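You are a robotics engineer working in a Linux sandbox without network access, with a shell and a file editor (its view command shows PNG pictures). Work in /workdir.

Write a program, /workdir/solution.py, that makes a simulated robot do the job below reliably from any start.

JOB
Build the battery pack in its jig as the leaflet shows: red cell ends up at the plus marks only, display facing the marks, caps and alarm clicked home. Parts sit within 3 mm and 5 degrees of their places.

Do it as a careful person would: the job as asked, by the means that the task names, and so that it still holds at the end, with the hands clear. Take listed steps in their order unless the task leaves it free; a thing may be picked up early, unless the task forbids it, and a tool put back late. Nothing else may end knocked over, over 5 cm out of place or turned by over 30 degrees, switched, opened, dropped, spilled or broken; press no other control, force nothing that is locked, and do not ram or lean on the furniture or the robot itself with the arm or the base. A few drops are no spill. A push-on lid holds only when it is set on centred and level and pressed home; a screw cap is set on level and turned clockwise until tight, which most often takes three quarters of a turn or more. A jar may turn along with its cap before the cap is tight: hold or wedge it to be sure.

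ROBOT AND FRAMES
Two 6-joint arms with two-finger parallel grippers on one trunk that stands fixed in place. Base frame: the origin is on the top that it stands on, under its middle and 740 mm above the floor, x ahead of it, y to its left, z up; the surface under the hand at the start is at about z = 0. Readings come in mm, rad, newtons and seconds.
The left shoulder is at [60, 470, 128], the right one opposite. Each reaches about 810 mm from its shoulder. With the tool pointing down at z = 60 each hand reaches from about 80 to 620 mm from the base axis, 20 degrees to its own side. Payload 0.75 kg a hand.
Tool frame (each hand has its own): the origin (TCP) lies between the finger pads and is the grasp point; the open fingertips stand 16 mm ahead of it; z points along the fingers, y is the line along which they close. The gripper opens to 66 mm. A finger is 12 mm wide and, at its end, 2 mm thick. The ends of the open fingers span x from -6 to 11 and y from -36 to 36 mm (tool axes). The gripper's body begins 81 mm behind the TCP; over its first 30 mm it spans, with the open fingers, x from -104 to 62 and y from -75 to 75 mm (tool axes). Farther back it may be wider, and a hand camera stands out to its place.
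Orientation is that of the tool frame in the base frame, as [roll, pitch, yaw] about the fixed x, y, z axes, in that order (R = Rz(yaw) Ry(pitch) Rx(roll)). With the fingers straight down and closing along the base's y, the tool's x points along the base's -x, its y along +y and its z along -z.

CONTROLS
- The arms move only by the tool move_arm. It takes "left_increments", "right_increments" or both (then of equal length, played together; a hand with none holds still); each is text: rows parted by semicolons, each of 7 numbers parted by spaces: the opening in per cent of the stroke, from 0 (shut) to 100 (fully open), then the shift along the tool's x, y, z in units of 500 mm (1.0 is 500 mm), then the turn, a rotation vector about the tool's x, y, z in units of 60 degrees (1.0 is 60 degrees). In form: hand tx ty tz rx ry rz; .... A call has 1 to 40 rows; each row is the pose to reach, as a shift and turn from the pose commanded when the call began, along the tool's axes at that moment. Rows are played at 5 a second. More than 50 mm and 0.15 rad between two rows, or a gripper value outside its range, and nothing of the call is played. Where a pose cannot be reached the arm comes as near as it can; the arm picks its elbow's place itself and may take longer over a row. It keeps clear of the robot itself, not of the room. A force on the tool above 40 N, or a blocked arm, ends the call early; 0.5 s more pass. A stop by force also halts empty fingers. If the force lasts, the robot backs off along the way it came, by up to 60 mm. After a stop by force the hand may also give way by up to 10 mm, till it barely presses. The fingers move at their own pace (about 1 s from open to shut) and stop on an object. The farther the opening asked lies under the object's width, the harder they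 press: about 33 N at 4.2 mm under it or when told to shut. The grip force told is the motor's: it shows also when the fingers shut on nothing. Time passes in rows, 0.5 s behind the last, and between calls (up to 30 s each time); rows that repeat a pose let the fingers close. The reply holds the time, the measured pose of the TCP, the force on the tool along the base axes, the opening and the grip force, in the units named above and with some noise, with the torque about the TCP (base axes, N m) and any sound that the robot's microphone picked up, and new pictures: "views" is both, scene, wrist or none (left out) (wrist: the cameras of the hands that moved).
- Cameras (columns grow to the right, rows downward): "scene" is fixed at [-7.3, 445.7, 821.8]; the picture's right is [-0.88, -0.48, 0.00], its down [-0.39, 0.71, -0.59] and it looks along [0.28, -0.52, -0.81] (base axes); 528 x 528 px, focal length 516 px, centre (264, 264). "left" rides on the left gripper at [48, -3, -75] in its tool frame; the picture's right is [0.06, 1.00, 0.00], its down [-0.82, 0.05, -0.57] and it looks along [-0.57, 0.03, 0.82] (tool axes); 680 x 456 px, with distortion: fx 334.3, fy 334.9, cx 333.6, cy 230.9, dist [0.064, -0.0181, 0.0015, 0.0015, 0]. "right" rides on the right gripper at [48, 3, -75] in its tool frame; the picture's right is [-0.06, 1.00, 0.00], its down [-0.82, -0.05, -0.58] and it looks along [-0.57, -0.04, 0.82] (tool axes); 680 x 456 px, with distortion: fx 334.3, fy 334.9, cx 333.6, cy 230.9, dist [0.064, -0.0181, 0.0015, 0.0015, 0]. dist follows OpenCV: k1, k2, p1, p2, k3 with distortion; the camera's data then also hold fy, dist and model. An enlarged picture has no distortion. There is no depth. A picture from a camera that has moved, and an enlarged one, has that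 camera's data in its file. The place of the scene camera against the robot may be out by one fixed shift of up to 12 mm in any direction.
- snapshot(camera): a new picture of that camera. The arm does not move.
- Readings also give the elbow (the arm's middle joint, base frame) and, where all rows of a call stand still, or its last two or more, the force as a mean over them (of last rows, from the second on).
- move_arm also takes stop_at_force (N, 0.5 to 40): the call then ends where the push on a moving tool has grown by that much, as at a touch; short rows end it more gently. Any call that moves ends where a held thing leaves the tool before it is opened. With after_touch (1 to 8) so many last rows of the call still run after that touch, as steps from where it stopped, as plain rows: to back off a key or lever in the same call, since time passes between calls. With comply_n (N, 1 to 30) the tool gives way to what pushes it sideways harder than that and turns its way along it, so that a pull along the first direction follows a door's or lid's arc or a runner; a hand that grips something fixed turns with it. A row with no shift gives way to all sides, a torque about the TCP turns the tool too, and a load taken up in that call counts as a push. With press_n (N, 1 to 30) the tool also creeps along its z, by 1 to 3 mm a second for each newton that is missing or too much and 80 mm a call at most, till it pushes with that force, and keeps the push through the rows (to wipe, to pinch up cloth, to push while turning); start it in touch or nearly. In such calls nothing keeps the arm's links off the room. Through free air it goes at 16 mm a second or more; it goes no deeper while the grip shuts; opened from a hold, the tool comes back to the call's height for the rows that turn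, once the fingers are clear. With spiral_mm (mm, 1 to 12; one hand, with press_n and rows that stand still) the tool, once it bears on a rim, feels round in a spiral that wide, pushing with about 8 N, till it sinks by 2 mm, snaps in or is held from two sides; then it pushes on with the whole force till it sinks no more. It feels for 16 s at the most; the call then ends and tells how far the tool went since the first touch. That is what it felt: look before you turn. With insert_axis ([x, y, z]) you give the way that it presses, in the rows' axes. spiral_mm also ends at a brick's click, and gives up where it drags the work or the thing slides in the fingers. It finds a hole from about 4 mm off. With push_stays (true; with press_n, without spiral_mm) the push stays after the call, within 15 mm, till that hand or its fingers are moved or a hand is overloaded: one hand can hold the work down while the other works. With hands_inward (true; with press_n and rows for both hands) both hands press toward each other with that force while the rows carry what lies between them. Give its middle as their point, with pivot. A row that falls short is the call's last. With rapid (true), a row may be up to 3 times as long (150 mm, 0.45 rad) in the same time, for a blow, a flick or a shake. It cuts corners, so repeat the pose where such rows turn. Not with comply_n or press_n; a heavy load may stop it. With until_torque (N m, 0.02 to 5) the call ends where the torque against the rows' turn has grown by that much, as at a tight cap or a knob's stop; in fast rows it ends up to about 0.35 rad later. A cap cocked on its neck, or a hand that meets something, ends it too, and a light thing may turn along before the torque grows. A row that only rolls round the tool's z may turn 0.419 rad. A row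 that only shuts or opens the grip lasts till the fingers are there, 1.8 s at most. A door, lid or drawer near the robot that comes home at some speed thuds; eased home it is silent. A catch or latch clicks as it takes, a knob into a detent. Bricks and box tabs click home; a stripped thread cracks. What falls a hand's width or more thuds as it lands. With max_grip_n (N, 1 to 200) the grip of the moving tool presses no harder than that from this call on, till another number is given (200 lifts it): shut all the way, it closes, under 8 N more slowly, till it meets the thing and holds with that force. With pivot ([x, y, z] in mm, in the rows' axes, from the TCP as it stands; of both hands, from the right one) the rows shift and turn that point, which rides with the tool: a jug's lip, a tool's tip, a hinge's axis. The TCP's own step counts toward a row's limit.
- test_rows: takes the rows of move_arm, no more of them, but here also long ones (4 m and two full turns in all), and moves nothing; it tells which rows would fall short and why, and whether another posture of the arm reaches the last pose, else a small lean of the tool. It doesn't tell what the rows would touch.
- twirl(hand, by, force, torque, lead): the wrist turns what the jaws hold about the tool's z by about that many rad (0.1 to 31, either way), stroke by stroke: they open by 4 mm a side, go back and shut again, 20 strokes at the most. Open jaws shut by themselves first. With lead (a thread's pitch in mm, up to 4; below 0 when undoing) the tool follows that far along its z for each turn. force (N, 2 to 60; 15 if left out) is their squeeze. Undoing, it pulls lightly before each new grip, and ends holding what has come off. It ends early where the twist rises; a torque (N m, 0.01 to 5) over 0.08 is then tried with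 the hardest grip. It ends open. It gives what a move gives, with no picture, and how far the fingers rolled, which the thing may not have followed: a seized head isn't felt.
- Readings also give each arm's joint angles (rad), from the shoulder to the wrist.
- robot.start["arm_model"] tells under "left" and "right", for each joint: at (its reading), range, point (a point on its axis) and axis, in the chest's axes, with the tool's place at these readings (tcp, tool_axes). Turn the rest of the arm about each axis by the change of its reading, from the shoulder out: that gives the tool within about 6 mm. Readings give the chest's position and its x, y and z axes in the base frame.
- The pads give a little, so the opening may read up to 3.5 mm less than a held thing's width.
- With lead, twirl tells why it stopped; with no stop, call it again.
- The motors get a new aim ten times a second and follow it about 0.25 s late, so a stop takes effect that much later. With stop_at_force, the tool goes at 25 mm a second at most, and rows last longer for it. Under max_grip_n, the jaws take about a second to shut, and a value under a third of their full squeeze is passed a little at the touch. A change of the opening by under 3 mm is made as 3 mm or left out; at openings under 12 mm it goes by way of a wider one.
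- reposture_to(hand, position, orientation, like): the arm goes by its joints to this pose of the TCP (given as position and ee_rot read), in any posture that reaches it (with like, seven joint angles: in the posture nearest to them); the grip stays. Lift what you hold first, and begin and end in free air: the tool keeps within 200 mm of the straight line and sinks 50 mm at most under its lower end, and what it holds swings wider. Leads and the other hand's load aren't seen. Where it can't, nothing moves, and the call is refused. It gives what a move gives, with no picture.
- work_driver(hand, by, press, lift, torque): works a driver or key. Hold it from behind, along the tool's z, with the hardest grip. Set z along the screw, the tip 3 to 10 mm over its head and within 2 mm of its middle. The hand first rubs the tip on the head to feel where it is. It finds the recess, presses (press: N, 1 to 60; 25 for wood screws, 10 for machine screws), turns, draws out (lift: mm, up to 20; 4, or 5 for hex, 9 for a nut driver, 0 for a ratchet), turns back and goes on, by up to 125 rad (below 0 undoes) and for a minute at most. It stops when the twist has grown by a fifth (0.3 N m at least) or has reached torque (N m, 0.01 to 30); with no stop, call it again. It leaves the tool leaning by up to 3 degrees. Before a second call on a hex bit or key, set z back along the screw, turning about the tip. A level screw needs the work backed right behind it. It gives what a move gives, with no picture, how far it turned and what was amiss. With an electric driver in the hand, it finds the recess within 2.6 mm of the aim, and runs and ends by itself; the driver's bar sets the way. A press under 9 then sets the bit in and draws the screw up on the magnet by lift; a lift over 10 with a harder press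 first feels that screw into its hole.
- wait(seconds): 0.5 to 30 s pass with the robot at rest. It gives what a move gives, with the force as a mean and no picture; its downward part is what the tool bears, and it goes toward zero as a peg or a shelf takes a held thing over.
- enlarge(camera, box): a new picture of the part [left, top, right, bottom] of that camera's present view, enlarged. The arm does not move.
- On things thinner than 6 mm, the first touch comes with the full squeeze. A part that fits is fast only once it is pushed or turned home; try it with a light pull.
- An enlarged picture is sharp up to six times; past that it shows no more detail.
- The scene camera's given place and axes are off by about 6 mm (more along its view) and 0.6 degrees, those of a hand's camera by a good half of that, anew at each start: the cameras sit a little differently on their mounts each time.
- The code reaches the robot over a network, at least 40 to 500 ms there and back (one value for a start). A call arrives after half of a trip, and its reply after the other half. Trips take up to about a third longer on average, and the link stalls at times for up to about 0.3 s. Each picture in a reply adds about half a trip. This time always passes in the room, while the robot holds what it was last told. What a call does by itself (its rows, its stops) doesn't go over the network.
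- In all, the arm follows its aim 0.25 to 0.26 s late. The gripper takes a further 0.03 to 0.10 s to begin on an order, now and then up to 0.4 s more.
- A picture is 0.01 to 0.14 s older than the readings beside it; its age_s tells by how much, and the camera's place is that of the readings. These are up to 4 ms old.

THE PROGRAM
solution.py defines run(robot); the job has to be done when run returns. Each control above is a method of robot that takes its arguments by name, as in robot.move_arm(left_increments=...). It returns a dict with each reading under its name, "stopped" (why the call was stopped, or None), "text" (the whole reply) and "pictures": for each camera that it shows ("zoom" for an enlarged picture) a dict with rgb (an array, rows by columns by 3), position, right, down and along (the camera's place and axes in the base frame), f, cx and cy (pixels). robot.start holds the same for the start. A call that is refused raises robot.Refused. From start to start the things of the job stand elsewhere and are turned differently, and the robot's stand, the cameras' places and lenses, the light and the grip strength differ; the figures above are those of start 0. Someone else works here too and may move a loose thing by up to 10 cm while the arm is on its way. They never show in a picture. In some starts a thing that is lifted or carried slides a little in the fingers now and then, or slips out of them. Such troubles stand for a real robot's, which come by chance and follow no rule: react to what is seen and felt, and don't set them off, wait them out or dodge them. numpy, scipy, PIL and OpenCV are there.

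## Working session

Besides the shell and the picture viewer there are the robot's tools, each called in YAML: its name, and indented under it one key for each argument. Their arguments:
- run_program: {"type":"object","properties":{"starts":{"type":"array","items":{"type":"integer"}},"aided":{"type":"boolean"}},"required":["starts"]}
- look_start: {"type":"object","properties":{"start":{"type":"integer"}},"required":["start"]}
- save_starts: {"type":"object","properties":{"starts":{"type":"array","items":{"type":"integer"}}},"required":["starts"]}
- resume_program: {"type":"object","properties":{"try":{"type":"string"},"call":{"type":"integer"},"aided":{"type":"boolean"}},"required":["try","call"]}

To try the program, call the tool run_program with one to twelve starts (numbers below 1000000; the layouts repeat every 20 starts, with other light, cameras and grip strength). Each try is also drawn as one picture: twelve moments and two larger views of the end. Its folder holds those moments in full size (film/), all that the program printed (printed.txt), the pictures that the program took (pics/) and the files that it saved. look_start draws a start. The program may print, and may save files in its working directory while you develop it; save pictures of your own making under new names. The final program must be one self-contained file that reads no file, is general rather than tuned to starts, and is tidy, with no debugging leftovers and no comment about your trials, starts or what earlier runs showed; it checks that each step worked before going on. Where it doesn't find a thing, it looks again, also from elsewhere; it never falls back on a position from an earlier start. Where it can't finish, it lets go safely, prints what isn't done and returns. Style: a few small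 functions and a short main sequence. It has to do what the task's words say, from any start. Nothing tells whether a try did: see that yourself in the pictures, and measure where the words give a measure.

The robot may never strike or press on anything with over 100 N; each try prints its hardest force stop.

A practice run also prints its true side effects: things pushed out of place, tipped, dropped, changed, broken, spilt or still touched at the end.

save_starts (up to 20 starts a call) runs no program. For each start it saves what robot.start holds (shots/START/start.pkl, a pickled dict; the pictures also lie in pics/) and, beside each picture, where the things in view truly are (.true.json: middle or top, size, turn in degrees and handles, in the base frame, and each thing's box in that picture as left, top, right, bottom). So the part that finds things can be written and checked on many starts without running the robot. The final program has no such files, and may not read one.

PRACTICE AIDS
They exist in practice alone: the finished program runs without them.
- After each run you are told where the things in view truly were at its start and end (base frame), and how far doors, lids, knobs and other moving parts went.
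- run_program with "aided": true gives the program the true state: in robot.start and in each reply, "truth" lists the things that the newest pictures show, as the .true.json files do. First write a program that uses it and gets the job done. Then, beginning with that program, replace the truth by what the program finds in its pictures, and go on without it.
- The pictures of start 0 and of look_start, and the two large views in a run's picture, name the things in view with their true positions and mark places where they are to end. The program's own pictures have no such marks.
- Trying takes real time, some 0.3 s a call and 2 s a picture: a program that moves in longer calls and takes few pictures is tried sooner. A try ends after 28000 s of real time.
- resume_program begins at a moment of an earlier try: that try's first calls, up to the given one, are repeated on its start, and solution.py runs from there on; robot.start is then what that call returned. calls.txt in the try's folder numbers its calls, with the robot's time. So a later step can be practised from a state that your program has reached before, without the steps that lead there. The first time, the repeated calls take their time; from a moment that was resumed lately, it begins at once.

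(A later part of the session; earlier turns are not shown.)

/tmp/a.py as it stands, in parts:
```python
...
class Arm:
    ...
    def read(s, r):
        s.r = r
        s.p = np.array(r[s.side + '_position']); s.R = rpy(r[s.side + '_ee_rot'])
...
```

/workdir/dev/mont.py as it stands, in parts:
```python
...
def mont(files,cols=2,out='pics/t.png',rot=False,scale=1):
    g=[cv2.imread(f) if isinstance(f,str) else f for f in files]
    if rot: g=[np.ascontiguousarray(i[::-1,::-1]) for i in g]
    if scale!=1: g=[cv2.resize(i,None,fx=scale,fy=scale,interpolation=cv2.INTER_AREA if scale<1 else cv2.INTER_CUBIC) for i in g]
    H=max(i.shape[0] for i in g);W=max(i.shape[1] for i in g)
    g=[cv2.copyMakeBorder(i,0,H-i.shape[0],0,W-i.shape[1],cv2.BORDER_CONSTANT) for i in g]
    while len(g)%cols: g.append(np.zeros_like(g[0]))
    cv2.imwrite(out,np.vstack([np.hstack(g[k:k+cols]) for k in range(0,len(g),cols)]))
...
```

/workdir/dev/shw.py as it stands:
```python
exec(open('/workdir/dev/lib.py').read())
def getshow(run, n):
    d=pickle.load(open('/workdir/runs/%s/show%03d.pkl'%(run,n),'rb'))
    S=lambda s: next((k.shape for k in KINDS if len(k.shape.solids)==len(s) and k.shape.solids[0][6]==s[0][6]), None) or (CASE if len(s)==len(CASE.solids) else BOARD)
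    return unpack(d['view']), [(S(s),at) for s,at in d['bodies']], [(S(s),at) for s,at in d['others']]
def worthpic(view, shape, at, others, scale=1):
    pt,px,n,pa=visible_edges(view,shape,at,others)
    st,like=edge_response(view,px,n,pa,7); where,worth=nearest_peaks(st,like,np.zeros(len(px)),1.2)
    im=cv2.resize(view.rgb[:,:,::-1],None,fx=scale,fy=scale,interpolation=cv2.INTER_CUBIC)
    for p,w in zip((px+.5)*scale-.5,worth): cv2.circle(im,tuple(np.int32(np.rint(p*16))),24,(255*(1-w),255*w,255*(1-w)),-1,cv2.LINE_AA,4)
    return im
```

```bash
cd /workdir; grep -n 'total' runs/015_start17/debug.txt | sed -n 13,24p | sed 's/  */ /g'; awk '/^MOVE/{n++} n==4' runs/015_start17/debug.txt | sed 's/  */ /g' | head -24; echo; awk '/^MOVE/{n++} n==2' runs/015_start0/debug.txt | sed 's/  */ /g' | cut -c1-100
```

```text
154:cell [227.46 217.67 44.53] total 0.82 quality 0.88
155:cell [267.12 173.53 44.79] total 0.71 quality 0.92
156:cell [400.36 111.34 44.81] total 0.47 quality 0.83
157:cell [326.33 174.33 45.65] total 0.37 quality 0.87
158:cell [332.26 219.59 45.99] total 0.21 quality 0.78
159:spacer [ 364.85 -126.32 26.82] total 1.06 quality 0.94
160:contact board [ 422.65 -125.78 28.38] total 0.56 quality 0.64
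161:lock cap [230.11 -97.07 16.94] total 1.23 quality 0.95
162:lock cap [ 134.04 -113.84 7.92] total 0.78 quality 0.91
163:alarm [ 313.21 -223.87 17.23] total 1.28 quality 0.82
164:socket cap [ 232.26 -284.58 17.18] total 0.87 quality 0.94
167:cell [326.42 218.91 44.59] total 0.47 quality 0.88
MOVE cell [115.57 160.68 11.92] right cost 18.4 False t 349.8 tilts 42 50 width 21 cpu 69
 sight right share 0.00 
 step [ 1.55 -0.32 36.86] [-0.86 0.17 0.03] [ 7.6 23.2 -0.6] 
 step [ 2.09 -0.29 31.54] [-0.52 -0.06 -0.28] [ 8.3 22.3 -2.1] 
 step [ 1.79 -1.06 25.5 ] [-0.46 -0.23 -0.33] [ 8.9 20.2 -1. ] 
 step [-0.23 0.57 23.61] [ 0.14 -0.41 -0.28] [ 4.2 11.5 -0.3] 
 step [-0.59 0.32 18.83] [ 0.41 -0.47 -0.09] [ 3.8 10.1 1.1] 
 step [-0.61 0.41 16.43] [ 0.8 -0.66 -0.04] [2.3 6.3 3.1] 
 step [-1.13 0.59 15.29] [ 1.09 -0.47 -0.04] [0.8 2.1 4.2] 
 step [-0.44 0.41 9.99] [ 0.86 -0.38 0.2 ] [ 0.4 -0.3 3.7] 
 step [-0.34 -0.15 4.68] [ 0.45 -0.17 -0.06] [-1.6 -5.2 3.5] 
 step [0.71 0.17 1.78] [ 0.5 -0.24 -0.14] [0.8 3.1 4.2] 
 refit share 0.82 [-1.15 -2.15 -0.36 -1.53 -1.5 -0.19] wide 1
 [show 8]
 step [ 1.55 -1.48 29.6 ] [-0.06 -0.1 0.06] [ -5.2 -15.1 -0.8] 
 step [ 0.82 -1.44 26.2 ] [-0.28 0.07 0.16] [ -4.8 -17.3 0.6] 
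 step [ 0.66 -0.36 23.38] [-0.43 0.07 0. ] [-3.5 -9.5 2.6] 
 step [ 0.43 0.03 17.54] [-0.46 -0.08 0.04] [-2.9 -8.5 1.8] 
 step [ 0.91 1.83 14.45] [-0.03 -0.24 0.05] [1.4 2.9 5.5] 
 step [0.37 0.88 8.95] [ 0.12 -0.24 -0.05] [0.8 1.6 3.4] 
 step [0.19 1.17 6.55] [ 0.12 -0.25 0.01] [0.8 1.8 4.8] 
 step [-0.59 -0.46 3.03] [-0.03 -0.25 0.07] [1.8 3.3 4.6] 
 step [-0.52 -0.39 2.44] [-0.09 -0.19 0.14] [-0.7 -1.9 4. ] 
 step [-0.61 -0.48 2.14] [-0.09 -0.19 0.14] [1.4 0.1 4.4] 

MOVE cell [257.68 205.73 45.07] left cost 2.1 True t 218.7 tilts 8 10 width 21 cpu 30
 step [ 0.72 0.2 -7.52] [-0.01 -0.16 -0.19] [-3.8 6.6 -4.6] 
 step [ 0.71 0.2 -3.92] [-0.01 -0.16 -0.19] [-2.8 6.2 -4.9] 
 sight left share 0.60 [-0.83 0.13 -0.07 0.11 0.26 0. ] [0.5 0.52 0.29 0.16 0.14 0.08]
 refit share 0.84 [ 0.11 -0.53 -0.95 -2. 1.24 0.03] wide 1
 [show 5]
 step [-0.66 -0.89 35.5 ] [-0.27 0.07 0.16] [ 7.6 -7.7 -0.9] 
 step [ 0.16 -0.09 34.22] [-0.56 0.01 0.15] [ 5.6 -6.1 1. ] 
 step [-0.08 -0.13 32.6 ] [-0.67 -0.12 0.3 ] [ 5.9 -4.7 0.6] 
 step [ 0.3 -0.2 30.68] [-0.89 -0.37 0.31] [ 3.1 -3.6 2.4] 
 step [ 0.51 0.35 28.12] [-0.78 -0.69 0.4 ] [ 1. -0.4 4.8] 
 step [ 0.84 0.17 23.43] [-0.44 -0.47 0.17] [0.7 0.4 4.2] 
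 step [ 0.38 0.46 16.82] [-0.51 -0.56 0.09] [ 0.3 -1.1 4.7] 
 step [ 0.09 -0.22 10.81] [-0.51 -0.56 -0.01] [ 0.2 -0.4 5.2] 
 step [-0.97 0.41 5.92] [-0.08 -0.26 0.14] [-0.7 1.6 3.5] 
 step [-0.49 -0.13 5.14] [-0.17 -0.18 0.14] [-0.8 -0.4 3.8] 
 step [ 0.04 -0.55 3.73] [-0.24 -0.27 0.17] [ 0.7 -0.5 5. ] 
 step [-0.24 -0.56 2.62] [-0.32 -0.35 0.08] [-0.4 0.2 5.8] 
 step [-0.24 -0.45 1.32] [-0.32 -0.35 -0.03] [ 0.6 -0.8 5.3] 
 step [ 0.26 -0.26 0.22] [-0.32 -0.35 -0.03] [ 0.1 -1.4 4.8] 
 gripped 19.8 of 21.0 [-0.72 0.91 0.28 -0.73 -0.21 -0.23]
 step [ -0.6 0.29 -41.7 ] [-0.04 -0.04 -0.05] [ 1.5 -1.9 -7.7] 
 step [ -1.03 0.3 -37.9 ] [-0. 0. -0.07] [ 1. -1.3 -6.7] 
 step [ -0.44 -0.26 -33.68] [-0.12 0.04 0.15] [ 1.2 -1.8 -7.9] 
 step [ -0.36 -0.36 -28.08] [-0.12 0.04 0.14] [ 1.2 -0.9 -8. ] 
 step [ 0.12 -0.67 -20.17] [-0.13 0.04 0.18] [ 1.3 -1.5 -7.9] 
 step [ -0.1 -0.47 -14.37] [-0.13 0.05 0.16] [ 1.8 -1.8 -8.7] 
 step [ 0.26 0.04 -9.56] [-0.06 0.13 0.13] [ 0.7 -2.4 -7.7] 
 step [-0.33 0.82 -5.76] [-0.13 0.05 0.14] [ 1.1 -2.7 -7.6] 
 step [ 0.16 0.32 -1.36] [-0.13 0.05 0.13] [ 1.4 -1.9 -8.1] 
 sight left share 0.58 [-0.38 -0.76 -0.02 0.07 0.15 -0.05] [0.48 0.48 0.3 0.08 0.11 0.06]
 refit share 0.86 [-0.3 -0.39 -0.19 -1.18 -0.22 -0.16] wide 1
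 [show 6]
 refit share 0.33 [ 0.14 -0.03 1.57 -0.02 0.17 0.2 ] wide 4
 [show 7]
 step [ 0.38 -0.98 81.99] [ 0.5 0.29 -0.17] [ 11.9 -27.4 5.6] 
 step [-0.09 0.03 76.89] [0.52 0.35 0.07] [ 12.2 -26.3 4.8] 
 step [ 0.55 0.03 69.78] [ 0.45 0.14 -0.09] [ 12.6 -26.3 5. ] 
 step [ 0.14 0.61 62.28] [ 0.44 0.15 -0.17] [ 11.9 -25.8 3.6] 
 step [ 0.15 -0.3 54.68] [ 0.36 0.06 -0.13] [ 11.5 -25.4 3. ] 
 step [-0.33 0.62 45.79] [ 0.46 0.21 -0.14] [ 10.4 -25.2 1.8] 
 step [-0.02 -0.17 42.49] [ 0.23 0.04 -0.08] [ 9.9 -21.9 3. ] 
 step [-0.09 -0.11 37.68] [ 0.28 0.03 -0.06] [ 8.7 -19.9 0.5] 
 step [ 0.01 0.39 33.88] [ 0.28 0.03 -0.05] [ 8.7 -20. 0.7] 
 step [ 0.43 -0.42 33.28] [ 0.19 -0.06 -0.03] [ 9.6 -20.1 1.5] 
 step [-0.09 0.09 30.88] [ 0.28 0.03 -0.05] [ 9.7 -21.2 1.2] 
 step [-0.07 -0.22 30.88] [ 0.19 -0.06 -0.02] [ 9.7 -20.9 1.9] 
 step [-0.54 1.03 27.47] [ 0.39 -0. -0.04] [ 10.8 -21.7 0.8] 
 step [-0.44 1.12 26.97] [ 0.39 -0. -0.03] [ 10.9 -21.7 0.8] 
 step [-0.21 -0.44 25.48] [-0.06 -0.1 0.02] [ 11.2 -22.8 0.9] 
 step [-0.24 -0.88 25.39] [-0.17 -0.07 0.14] [ 10.3 -23.5 1.6] 
 step [-0.34 -0.78 25.49] [-0.17 -0.07 0.14] [ 9.5 -21.2 0.4] 
 step [-0.15 0.17 24.18] [-0.13 -0.14 0.16] [ 9.5 -21. 0.2] 
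 step [ 0.11 0.03 22.89] [-0.24 -0.1 0.16] [ 9.5 -20.6 1.3] 
 step [-0.19 0.03 22.29] [-0.24 -0.1 0.16] [ 9.5 -19.1 0.4] 
 step [-0.13 -0.01 20.1 ] [-0.35 -0.07 0.17] [ 9.7 -19.2 1.2] 
 step [ 0.11 -0.15 17.99] [-0.38 -0.17 0.2 ] [ 8.3 -18.2 0.2] 
 step [ 0.21 -0.53 16.89] [-0.52 -0.25 0.23] [ 6.5 -15.3 1.4] 
 step [ 0.54 -0.54 13.69] [-0.61 -0.34 0.27] [ 6.1 -14.8 1. ] 
 step [ 0.14 -0.73 15. ] [-0.6 -0.28 -0.04] [ 2.5 -4.2 2.2] 
 step [ 0.34 -1.3 13.5 ] [-0.74 -0.36 -0.01] [ 1.8 -3.4 4.8] 
 step [ 0.18 -1.54 8.3 ] [-0.78 -0.46 -0.09] [ 2. -6.2 2.4] 
 step [ 0.18 -1.24 7.6 ] [-0.78 -0.46 -0.08] [ 0.5 -0.7 2. ] 
 step [ 0.28 -1.34 5.6 ] [-0.78 -0.46 -0.08] [ 1.6 -2.7 3.9] 
 step [-0.36 -0.4 2.79] [-0.42 -0.28 -0.14] [-6.3 15.2 -2. ] 
 step [-0.31 -0.26 2.08] [-0.31 -0.31 -0.14] [-4.8 9.5 -0.6] 
 step [-0.31 -0.26 1.68] [-0.31 -0.31 -0.14] [-3.9 7.6 2.2] 
 step [-0.21 -0.46 1.68] [-0.31 -0.31 -0.14] [-2.2 4.2 3.6] 
 step [ 0.29 -1.04 1.58] [-0.45 -0.38 -0.11] [-1.4 4.4 4.8] 
 step [ 0.24 -1.48 1.49] [-0.56 -0.35 -0.11] [ 2.6 -5.3 9. ] B
 step [ 0.36 -1.57 1.49] [-0.56 -0.35 0. ] [ 0.2 -1. 8. ] B
 step [ 0.36 -1.57 1.39] [-0.56 -0.35 0. ] [-3.8 7.6 6.7] 
 step [ 0.36 -1.57 1.39] [-0.56 -0.35 0. ] [-2. 3.8 8.9] B
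 step [ 0.36 -1.47 1.29] [-0.56 -0.35 0. ] [ 2.5 -5.4 14.5] B
 left -1.7
 step [ 0.65 -0.39 -28.82] [ 0.01 -0.18 0.02] [-2.3 7.1 -4.1] 
 step [ 0.74 -0.49 -26.22] [ 0.01 -0.18 0.01] [-0.7 0.3 -3.4] 
 step [ -0.18 0.96 -25.42] [ 0.52 0.13 -0.09] [-0.7 2.2 -5.5] 
 step [ 0.1 -1.5 -18.71] [-0.01 -0.06 0.08] [ 7.3 -16.9 0.6] 
 step [ -0.9 0.02 -18.21] [ 0.38 0.24 -0.01] [ 2.7 -6. -5.2] 
 step [ -1.02 0.34 -12.51] [ 0.43 0.22 -0.14] [ 1.2 -3.2 -6.3] 
 step [-0.92 -0.42 -6.8 ] [ 0.23 0.16 -0.24] [ 2.4 -4.1 -3.6] 
 step [-0.35 0.54 -3.91] [ 0.43 0.22 -0.27] [ 0.3 -2.3 -5.3] 
 refit share 0.78 [ 0.76 -0.28 -1.01 0.15 -0.12 -0. ] wide 1
 [show 8]
 seated [274.16 -64.81 48.76] off [ 0.04 -0.86 -1.01 -0.08 -0.18 0. ]
```

```bash
cd /workdir; cat > /tmp/q.py <<'E'
exec(open('/workdir/dev/shw.py').read())
ims=[]
for r,n in (('015_start2',3),('015_start2',7),('015_start2',30),('015_start17',23)):
    v,b,o=getshow(r,n); ims.append(worthpic(v,*b[0],o))
mont(ims,2,'/workdir/pics/t.png',scale=1.1)
E
python /tmp/q.py
```

```text
(no output)
```

View /workdir/pics/t.png

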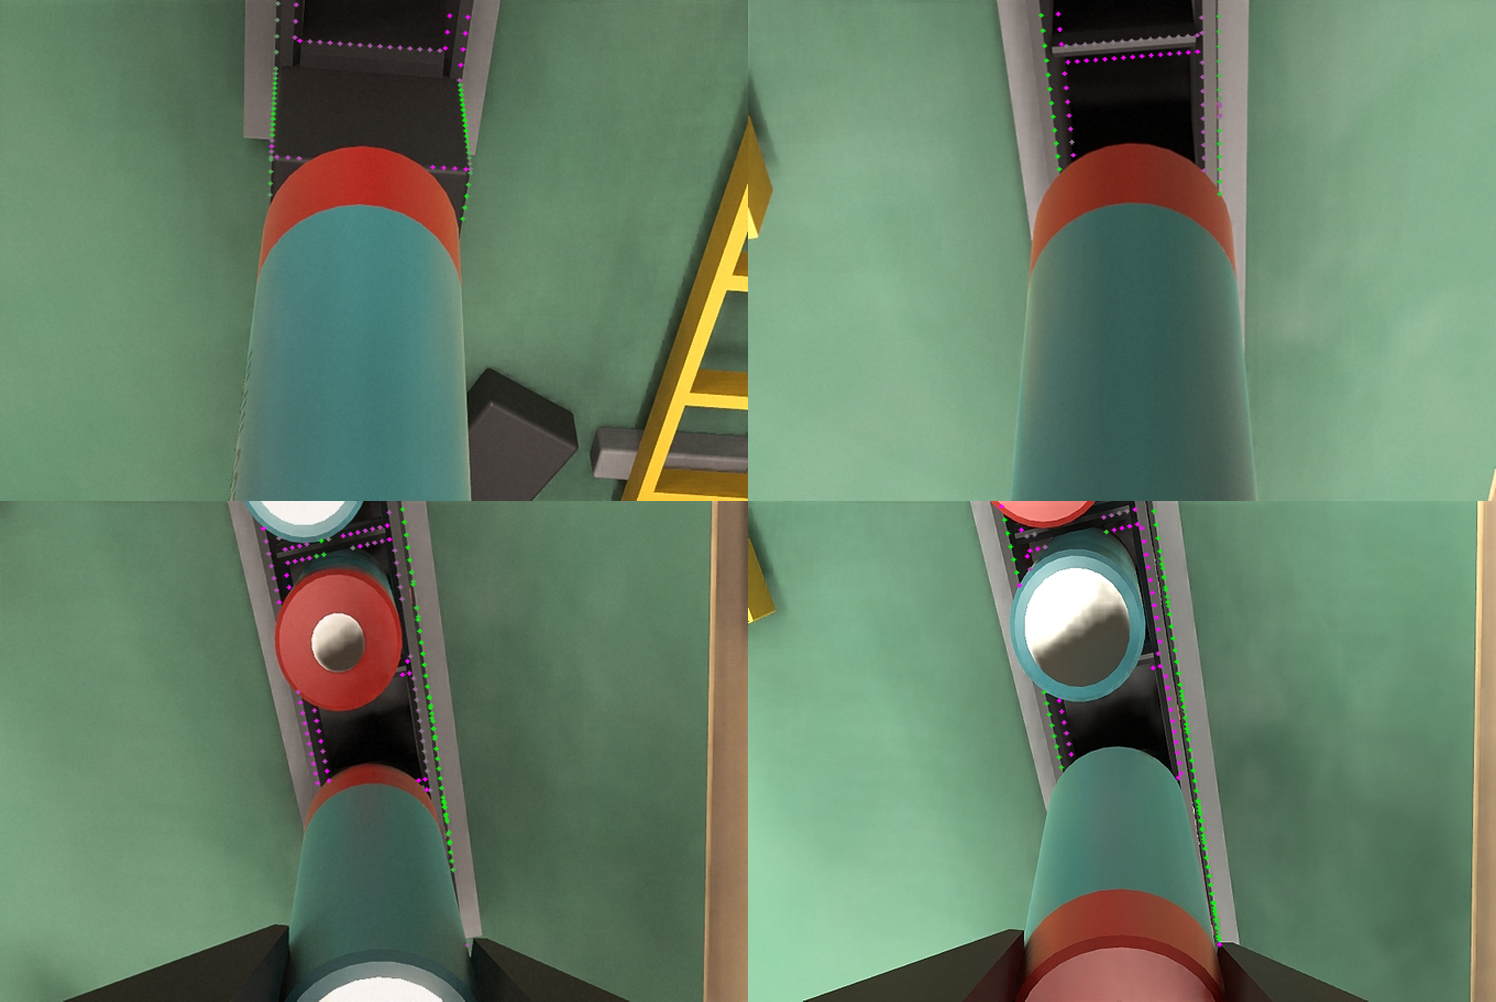

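```bash
cd /workdir && wc -l src/*.py dev/*.py
```

```text
    51 src/a_geom.py
   131 src/b_shape.py
   129 src/c_parts.py
   165 src/d_fit.py
    60 src/e_hand.py
   213 src/f_arm.py
   111 src/g_bench.py
    81 src/h_see.py
   153 src/i_recognise.py
    88 src/j_plan.py
   144 src/k_skills.py
    77 src/l_main.py
    12 dev/armdata.py
    40 dev/armfit.py
    41 dev/base0.py
     5 dev/build.py
    30 dev/cols.py
    51 dev/dbg.py
    67 dev/dims.py
    33 dev/gt.py
    20 dev/kin0.py
    68 dev/lib.py
    32 dev/measure.py
    18 dev/mont.py
    19 dev/pl.py
    18 dev/rec.py
    15 dev/rec2.py
    10 dev/rec3.py
    22 dev/rec4.py
    11 dev/shw.py
  1295 dev/solution_013.py
    17 dev/truth.py
    40 dev/x1.py
    20 dev/x2.py
    14 dev/x3.py
  3301 total
```

```bash
cd /workdir && cat src/a_geom.py src/b_shape.py src/c_parts.py
```

```text
from functools import lru_cache
from itertools import product

import cv2
import numpy as np
from numpy.linalg import inv, norm
from scipy.ndimage import gaussian_filter1d, maximum_filter1d
from scipy.spatial.transform import Rotation

X, Y, Z = np.eye(3)
RNG = np.random.default_rng(0)


class Trouble(Exception):
    """A step that did not work out."""


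# ---------------------------------------------------------------- poses
# 4 x 4 matrices in mm, angles in degrees. These functions also take stacks of them.

def pose(shift=(0, 0, 0), rot=np.eye(3)):
    out = np.zeros(np.broadcast_shapes(np.shape(shift)[:-1], rot.shape[:-2]) + (4, 4))
    out[..., :3, :3], out[..., :3, 3], out[..., 3, 3] = rot, shift, 1
    return out


def turn(axis, degrees):
    v = np.radians(degrees)[..., None] * axis
    return pose(rot=Rotation.from_rotvec(v.reshape(-1, 3)).as_matrix().reshape(v.shape + (3,)))


def apply(t, points):
    return np.asarray(points, float) @ t[..., :3, :3].swapaxes(-1, -2) + (t[:3, 3] if t.ndim == 2 else t[..., None, :3, 3])


def step(v):
    """The pose of six numbers: a shift and a rotation vector."""
    return pose(v[..., :3]) @ turn(v[..., 3:], 1.0)


def unstep(t):
    spin = Rotation.from_matrix(t[..., :3, :3].reshape(-1, 3, 3)).as_rotvec(degrees=True)
    return np.concatenate([t[..., :3, 3], spin.reshape(t.shape[:-2] + (3,))], -1)


def unit(v):
    return v / np.maximum(norm(v, axis=-1, keepdims=True), 1e-9)


def angle(a, b):
    return np.degrees(np.arccos(np.clip((unit(a) * unit(b)).sum(-1), -1, 1)))


# ---------------------------------------------------------------- shapes

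PAINT = dict(wood=(202, 169, 134), mat=(112, 162, 137), black=(52, 52, 52), dark=(15, 15, 15),
             grey=(122, 122, 122), white=(215, 215, 210), silver=(198, 192, 186), teal=(50, 105, 108),
             red=(205, 68, 62), yellow=(190, 157, 46), pcb=(68, 148, 92), orange=(225, 125, 50),
             amber=(200, 145, 40), blue=(62, 108, 190))
HUE = {name: i for i, name in enumerate(PAINT)}


def tones(rgb):
    """Red against green, blue against green and brightness, all as logarithms."""
    logs = np.log(np.asarray(rgb, np.float32) + 20)
    return logs @ np.float32([[1, 0, 0.15], [-1, -1, 0.15], [0, 1, 0.15]])


TONES = tones(list(PAINT.values()))


def box(paint, size, z0, z1, at=(0, 0), bevel=0.0):
    half = np.array(size) / 2
    return [(*(at - half), z0, *(at + half), z1, HUE[paint], 0, bevel)]


def disc(paint, width, z0, z1, at=(0, 0), bevel=0.0):
    return [box(paint, (width, width), z0, z1, at)[0][:7] + (1, bevel)]


def walls(paint, outer, inner, z0, z1, at=(0, 0)):
    (ox, oy), (ix, iy) = outer, inner
    return [solid for s in (-1, 1) for solid in
            box(paint, ((ox - ix) / 2, oy), z0, z1, (at[0] + s * (ox + ix) / 4, at[1]))
            + box(paint, (ix, (oy - iy) / 2), z0, z1, (at[0], at[1] + s * (oy + iy) / 4))]


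class Shape:
    """Upright boxes and cylinders, with sample points along their edges."""

    def __init__(self, solids, spacing=1.5):
        table = np.array(solids, float)
        self.solids = solids
        self.lo, self.hi = table[:, :3], table[:, 3:6]
        self.paint, self.round, self.bevel = table[:, 6].astype(int), table[:, 7] > 0, table[:, 8]
        self.mid, self.half = (self.lo + self.hi) / 2, (self.hi - self.lo) / 2
        self.bounds = np.array([self.lo.min(0), self.hi.max(0)])
        self.corners = np.array(np.meshgrid(*self.bounds.T)).reshape(3, -1).T
        self.spacing = spacing
        point, n1, n2, owner = (np.concatenate(c) for c in zip(*self.outline()))
        e = 0.01
        a, b, across = (self.gaps(point + e * i * n1 + e * j * n2) < 0 for i, j in ((1, -1), (-1, 1), (1, 1)))
        ridge = ~(a | b | across).any(1)
        seam = (a.any(1) ^ b.any(1)) & ~((a | b) & (self.paint == self.paint[owner, None])).any(1)
        real = ridge | seam
        self.edges = point[real], n1[real], n2[real], owner[real]

    def outline(self):
        for i, (mid, half) in enumerate(zip(self.mid, self.half)):
            def spread(length):
                n = int(np.clip(length / self.spacing, 1, 70))
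                return (np.arange(n)[:, None] + 0.5) / n
            if self.round[i]:
                a = spread(max(2 * np.pi * half[0], 10 * self.spacing)) * 2 * np.pi
                out = np.cos(a) * X + np.sin(a) * Y
                lines = [(mid + out * half[0] + s * half[2] * Z, out, s * Z) for s in (-1, 1)]
            else:
                lines = [(mid + half * (a * u + b * v + (2 * spread(2 * half @ w) - 1) * w), a * u, b * v)
                         for u, v, w in ((X, Y, Z), (Y, Z, X), (Z, X, Y)) if half @ w > 0.6
                         for a in (-1, 1) for b in (-1, 1)]
            for p, n1, n2 in lines:
                yield p, n1 + 0 * p, n2 + 0 * p, np.full(len(p), i)

    def gaps(self, points):
        """Distance from each point to each solid; below zero inside."""
        d = np.abs(points[:, None] - self.mid)
        q = d - self.half
        if self.round.any():
            q[:, self.round, 0] = np.hypot(d[:, self.round, 0], d[:, self.round, 1]) - self.half[self.round, 0]
            q[:, self.round, 1] = -1e3
        return np.linalg.norm(np.maximum(q, 0), axis=2) + np.minimum(q.max(2), 0)

    def skin(self, count):
        """Points spread over the outside, with their normals and paints."""
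        points = RNG.uniform(self.bounds[0] - 0.5, self.bounds[1] + 0.5, (150 * count, 3))
        gaps = self.gaps(points)
        near = np.flatnonzero(np.abs(gaps.min(1) - 0.25) < 0.25)[:count]
        points, gaps = points[near], gaps[near]
        normals = unit(np.transpose([self.gaps(points + 0.01 * axis).min(1) - gaps.min(1) for axis in (X, Y, Z)]))
        return points - 0.5 * normals, normals, self.paint[gaps.argmin(1)]

    def cast(self, eye, rays):
        """How far along each ray the shape is met, and the paint there."""
        far, paint = np.full(len(rays), np.inf), np.zeros(len(rays), int)
        per = 1 / np.where(np.abs(rays) < 1e-9, 1e-9, rays)
        a, b = (self.bounds[0] - eye) * per, (self.bounds[1] - eye) * per
        use = np.flatnonzero(np.minimum(a, b).max(1) <= np.maximum(a, b).min(1))
        if len(use):
            enter, leave = [], []
            for k in range(3):
                a, b = np.outer(per[use, k], self.lo[:, k] - eye[k]), np.outer(per[use, k], self.hi[:, k] - eye[k])
                enter.append(np.minimum(a, b))
                leave.append(np.maximum(a, b))
            if self.round.any():
                flat, to = rays[use, :2], self.mid[self.round, :2] - eye[:2]
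                aa, bb = (flat ** 2).sum(1, keepdims=True) + 1e-12, flat @ to.T
                root = bb ** 2 - aa * ((to ** 2).sum(1) - self.half[self.round, 0] ** 2)
                reach = np.sign(root) * np.sqrt(np.abs(root))
                enter[0][:, self.round], leave[0][:, self.round] = (bb - reach) / aa, (bb + reach) / aa
            enter = np.maximum(np.maximum(enter[0], enter[1]), enter[2])
            enter[(enter > np.minimum(np.minimum(leave[0], leave[1]), leave[2])) | (enter < 0)] = np.inf
            far[use], paint[use] = enter.min(1), self.paint[enter.argmin(1)]
        return far, paint

    def edges_from(self, eye):
        """Edge points as sharp corners and as they look rounded, and their directions, with the cylinders' flanks."""
        point, n1, n2, owner = self.edges
        ray, along = unit(point - eye), np.cross(n1, n2)
        facing = np.c_[(ray * n1).sum(1), (ray * n2).sum(1)] < 0
        side = unit(np.cross(along, ray))
        side *= np.sign((side * (n1 + n2)).sum(1, keepdims=True))
        side = np.where(facing.all(1, keepdims=True), unit(n1 + n2), side)
        points, alongs = [point], [along]
        for i in np.flatnonzero(self.round & (self.half[:, 2] > 1)):
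            to = eye - self.mid[i]
            spread = np.arccos(min(1, self.half[i, 0] / np.hypot(to[0], to[1])))
            height = np.arange(self.lo[i, 2] + 1, self.hi[i, 2] - self.bevel[i] - 0.5, self.spacing)[:, None] * Z
            for a in np.arctan2(to[1], to[0]) + np.array([-spread, spread]):
                points.append(self.mid[i] * (1, 1, 0) + self.half[i, 0] * (np.cos(a) * X + np.sin(a) * Y) + height)
                alongs.append(Z + 0 * height)
        rounded = point + self.bevel[owner, None] * (side - n1 - n2)
        return np.concatenate(points), np.concatenate([rounded] + points[1:]), np.concatenate(alongs)


# ---------------------------------------------------------------- the kit
# Every frame has its origin at the middle of the underside, y along the pack towards its
# plus end, and x pointing away from the marks.

BOARD_TOP, PITCH, PIN_Y = 9.2, 25.0, 83.5
ENDS = (1, -1)


def case_solids():
    s = walls("black", (28, 153.4), (22.6, 147.6), BOARD_TOP, 38.7) + box("black", (22.6, 147.6), BOARD_TOP, 13.2)
    for k in range(6):
        at = (-14.2, (2.5 - k) * PITCH)
        s += box("black", (22.6, 2.4), 13.2, 38.7, (0, at[1] + PITCH / 2)) if k else []
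        s += box("white" if k % 2 else "red", (0.4, 10.2), 27.9, 31.1, at)
        s += [] if k % 2 else box("red", (0.4, 3.2), 24.4, 34.6, at)
    for end in ENDS:
        s += box("black", (28, 13.3), BOARD_TOP, 66.5, (0, 83.35 * end), 0.6)
        s += disc("silver", 4.8, 66.5, 94, (0, PIN_Y * end), 2.2)
    return s


def board_solids():
    """The project board with its jig, holders and rails."""
    s = box("mat", (255.7, 545.6), BOARD_TOP - 0.6, BOARD_TOP, (45, 0))
    s += walls("grey", (40.7, 193.1), (29.5, 181.5), BOARD_TOP, 19.7)
    s += walls("grey", (11.5, 27.3), (4.4, 19.7), BOARD_TOP, 16.2, (3.3, -189.9))
    for k in range(6):
        s += walls("grey", (28.7, 28.7), (22.7, 22.7), BOARD_TOP, 22.8, (60 * (k // 3) - 17, 45 * (k % 3) + 142.2))
    for end in ENDS:
        s += box("grey", (104.8, 8), BOARD_TOP, 17.7, (111.1, 50 * end - 112), 0.6)
    return s


def cell_solids():
    return (disc("silver", 16.3, 0, 0.1) + disc("teal", 19.5, 0.1, 1.1) + disc("teal", 21.2, 1.1, 58.2)
            + disc("red", 21.2, 58.2, 69) + disc("red", 19.5, 69, 69.9) + disc("silver", 8.8, 69.9, 70))


def spacer_solids():
    s = walls("yellow", (28, 153), (22, 147), 0, 10)
    for k in range(-2, 3):
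        s += box("yellow", (22, 3), 0, 10, (0, k * PITCH))
    for end in ENDS:
        s += box("yellow", (28, 14), 0, 16, (0, PIN_Y * end)) + disc("dark", 5.6, -0.02, 16.02, (0, PIN_Y * end))
    return s


def contact_solids():
    s = box("pcb", (28, 181), 0, 3) + walls("white", (9.4, 24.4), (4, 19), 3, 10, (0, -32))
    s += box("amber", (13.8, 22), 3, 9.8, (0, 40)) + box("amber", (8, 15.6), 9.8, 16.9, (0, 40))
    for k in range(-2, 3):
        s += box("silver", (4.2, 42.2), 3, 3.2, (-10.5 if k % 2 else 10.5, k * PITCH))
    return s + [solid for end in ENDS for solid in disc("dark", 5.8, -0.02, 3.02, (0, PIN_Y * end))]


def lock_cap_solids():
    return disc("orange", 16, 0, 13) + disc("orange", 13, 13, 14.5) + disc("dark", 6, -0.02, 1)


def alarm_solids():
    s = box("black", (12.8, 38), 6, 30, bevel=1.0) + box("silver", (3.6, 18.4), 0, 6)
    s += box("red", (0.5, 30.3), 12.3, 26, (-6.65, 0))
    return s + [solid for end in ENDS for solid in disc("grey", 9, 30, 30.3, (0, 9.1 * end))]


def socket_cap_solids():
    return (box("blue", (13.4, 21), 0, 8.9) + box("blue", (13.2, 20.8), 8.9, 16.8, bevel=0.8)
            + box("dark", (10.5, 18), -0.02, 1))


class Kind:
    """A kind of part: its shape, the ways it can lie, and the ways it can be pinched.

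    lies are its turns about y at rest. folds is in how many turns about z it looks the same.
    A pinch is (point, closing axis, width, cost). The part meets its seat entry mm above home.
    """

    def __init__(self, name, solids, count, lies, folds, entry, pinches, clicks=False):
        self.name, self.shape, self.count = name, Shape(solids), count
        self.pinches, self.entry, self.clicks = pinches, entry, clicks
        self.skin = self.shape.skin(400)
        self.twins = turn(Z, np.arange(folds) * 360 / folds)
        self.middle = self.shape.bounds[1, 2] / 2 * Z
        turns = turn(Y, np.array(lies)) @ pose(-self.middle)
        self.rests = pose(-apply(turns, self.shape.corners)[..., 2].min(1)[:, None] * Z) @ turns


class Part:
    """One part. Its place is in the tool's frame while an arm holds it, and else in the base frame."""

    def __init__(self, kind, at):
        self.kind, self.place, self.arm, self.seat = kind, at, None, None

    @property
    def at(self):
        return self.arm.tool @ self.place if self.arm else self.place

    @at.setter
    def at(self, at):
        self.place = inv(self.arm.tool) @ at if self.arm else at

    @property
    def middle(self):
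        return apply(self.at, self.kind.middle)


CASE = Shape(case_solids())
BOARD = Shape(board_solids() + case_solids(), 2.0)
STAND = Shape(disc("grey", 96, 0, 90) + disc("grey", 64, 90, 450, (-10, 0))
              + box("black", (320, 220), 0, 30, (10, 470)) + box("black", (320, 220), 0, 30, (10, -470)), 20)
CELL = Kind("cell", cell_solids(), 6, (0, 180, 90), 24, 25.5,
            [(z * Z, Y, 21, cost) for z, cost in ((12, 0), (22, 0.3), (35, 2), (48, 0.3), (58, 0))])
SPACER = Kind("spacer", spacer_solids(), 1, (0,), 2, 27.5, [((0, y, 6), X, 28, abs(y) / 12) for y in (0, -25, 25, -50, 50)])
CONTACT = Kind("contact board", contact_solids(), 1, (0,), 1, 10.3,
               [(1.5 * Z, X, 28, 0), ((0, 36, 8.5), X, 13.8, 3), ((0, -28, 8.5), X, 9.4, 5)])
LOCK_CAP = Kind("lock cap", lock_cap_solids(), 2, (0, 180, 90), 24, 7.3, [(7.25 * Z, Y, 16, 0), (7.25 * Z, Z, 14.5, 4)], True)
ALARM = Kind("alarm", alarm_solids(), 1, (0, 90, -90, 180), 1, 6,
             [(21 * Z, X, 12.8, 0), (18 * Z, Z, 24, 6)] + [((x, 0, 19), Y, 38, 1 + abs(x)) for x in (0, -3, 3)], True)
SOCKET_CAP = Kind("socket cap", socket_cap_solids(), 1, (0, 90, 180), 2, 7,
                  [(9 * Z, X, 13.4, 0), (8.4 * Z, Z, 16.8, 5)] + [((x, 0, 9), Y, 21, abs(x)) for x in (0, -3, 3)], True)
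KINDS = (CELL, SPACER, CONTACT, LOCK_CAP, ALARM, SOCKET_CAP)

# The leaflet's steps: the kind of part, its seat, and the kind of part that it is aimed by (None for the case).
STEPS = [(CELL, pose((0, (k - 2.5) * PITCH, 13.2 if k % 2 else 83.2)) @ turn(Y, 180 * (k + 1)), None) for k in range(6)]
STEPS += [(SPACER, pose(66.5 * Z), None), (CONTACT, pose(83.7 * Z), None)]
STEPS += [(LOCK_CAP, pose((0, PIN_Y * end, 86.7)), None) for end in ENDS]
STEPS += [(ALARM, pose((0, -32, 87.7)), CONTACT), (SOCKET_CAP, pose((0, 40, 93.5)), CONTACT)]
```

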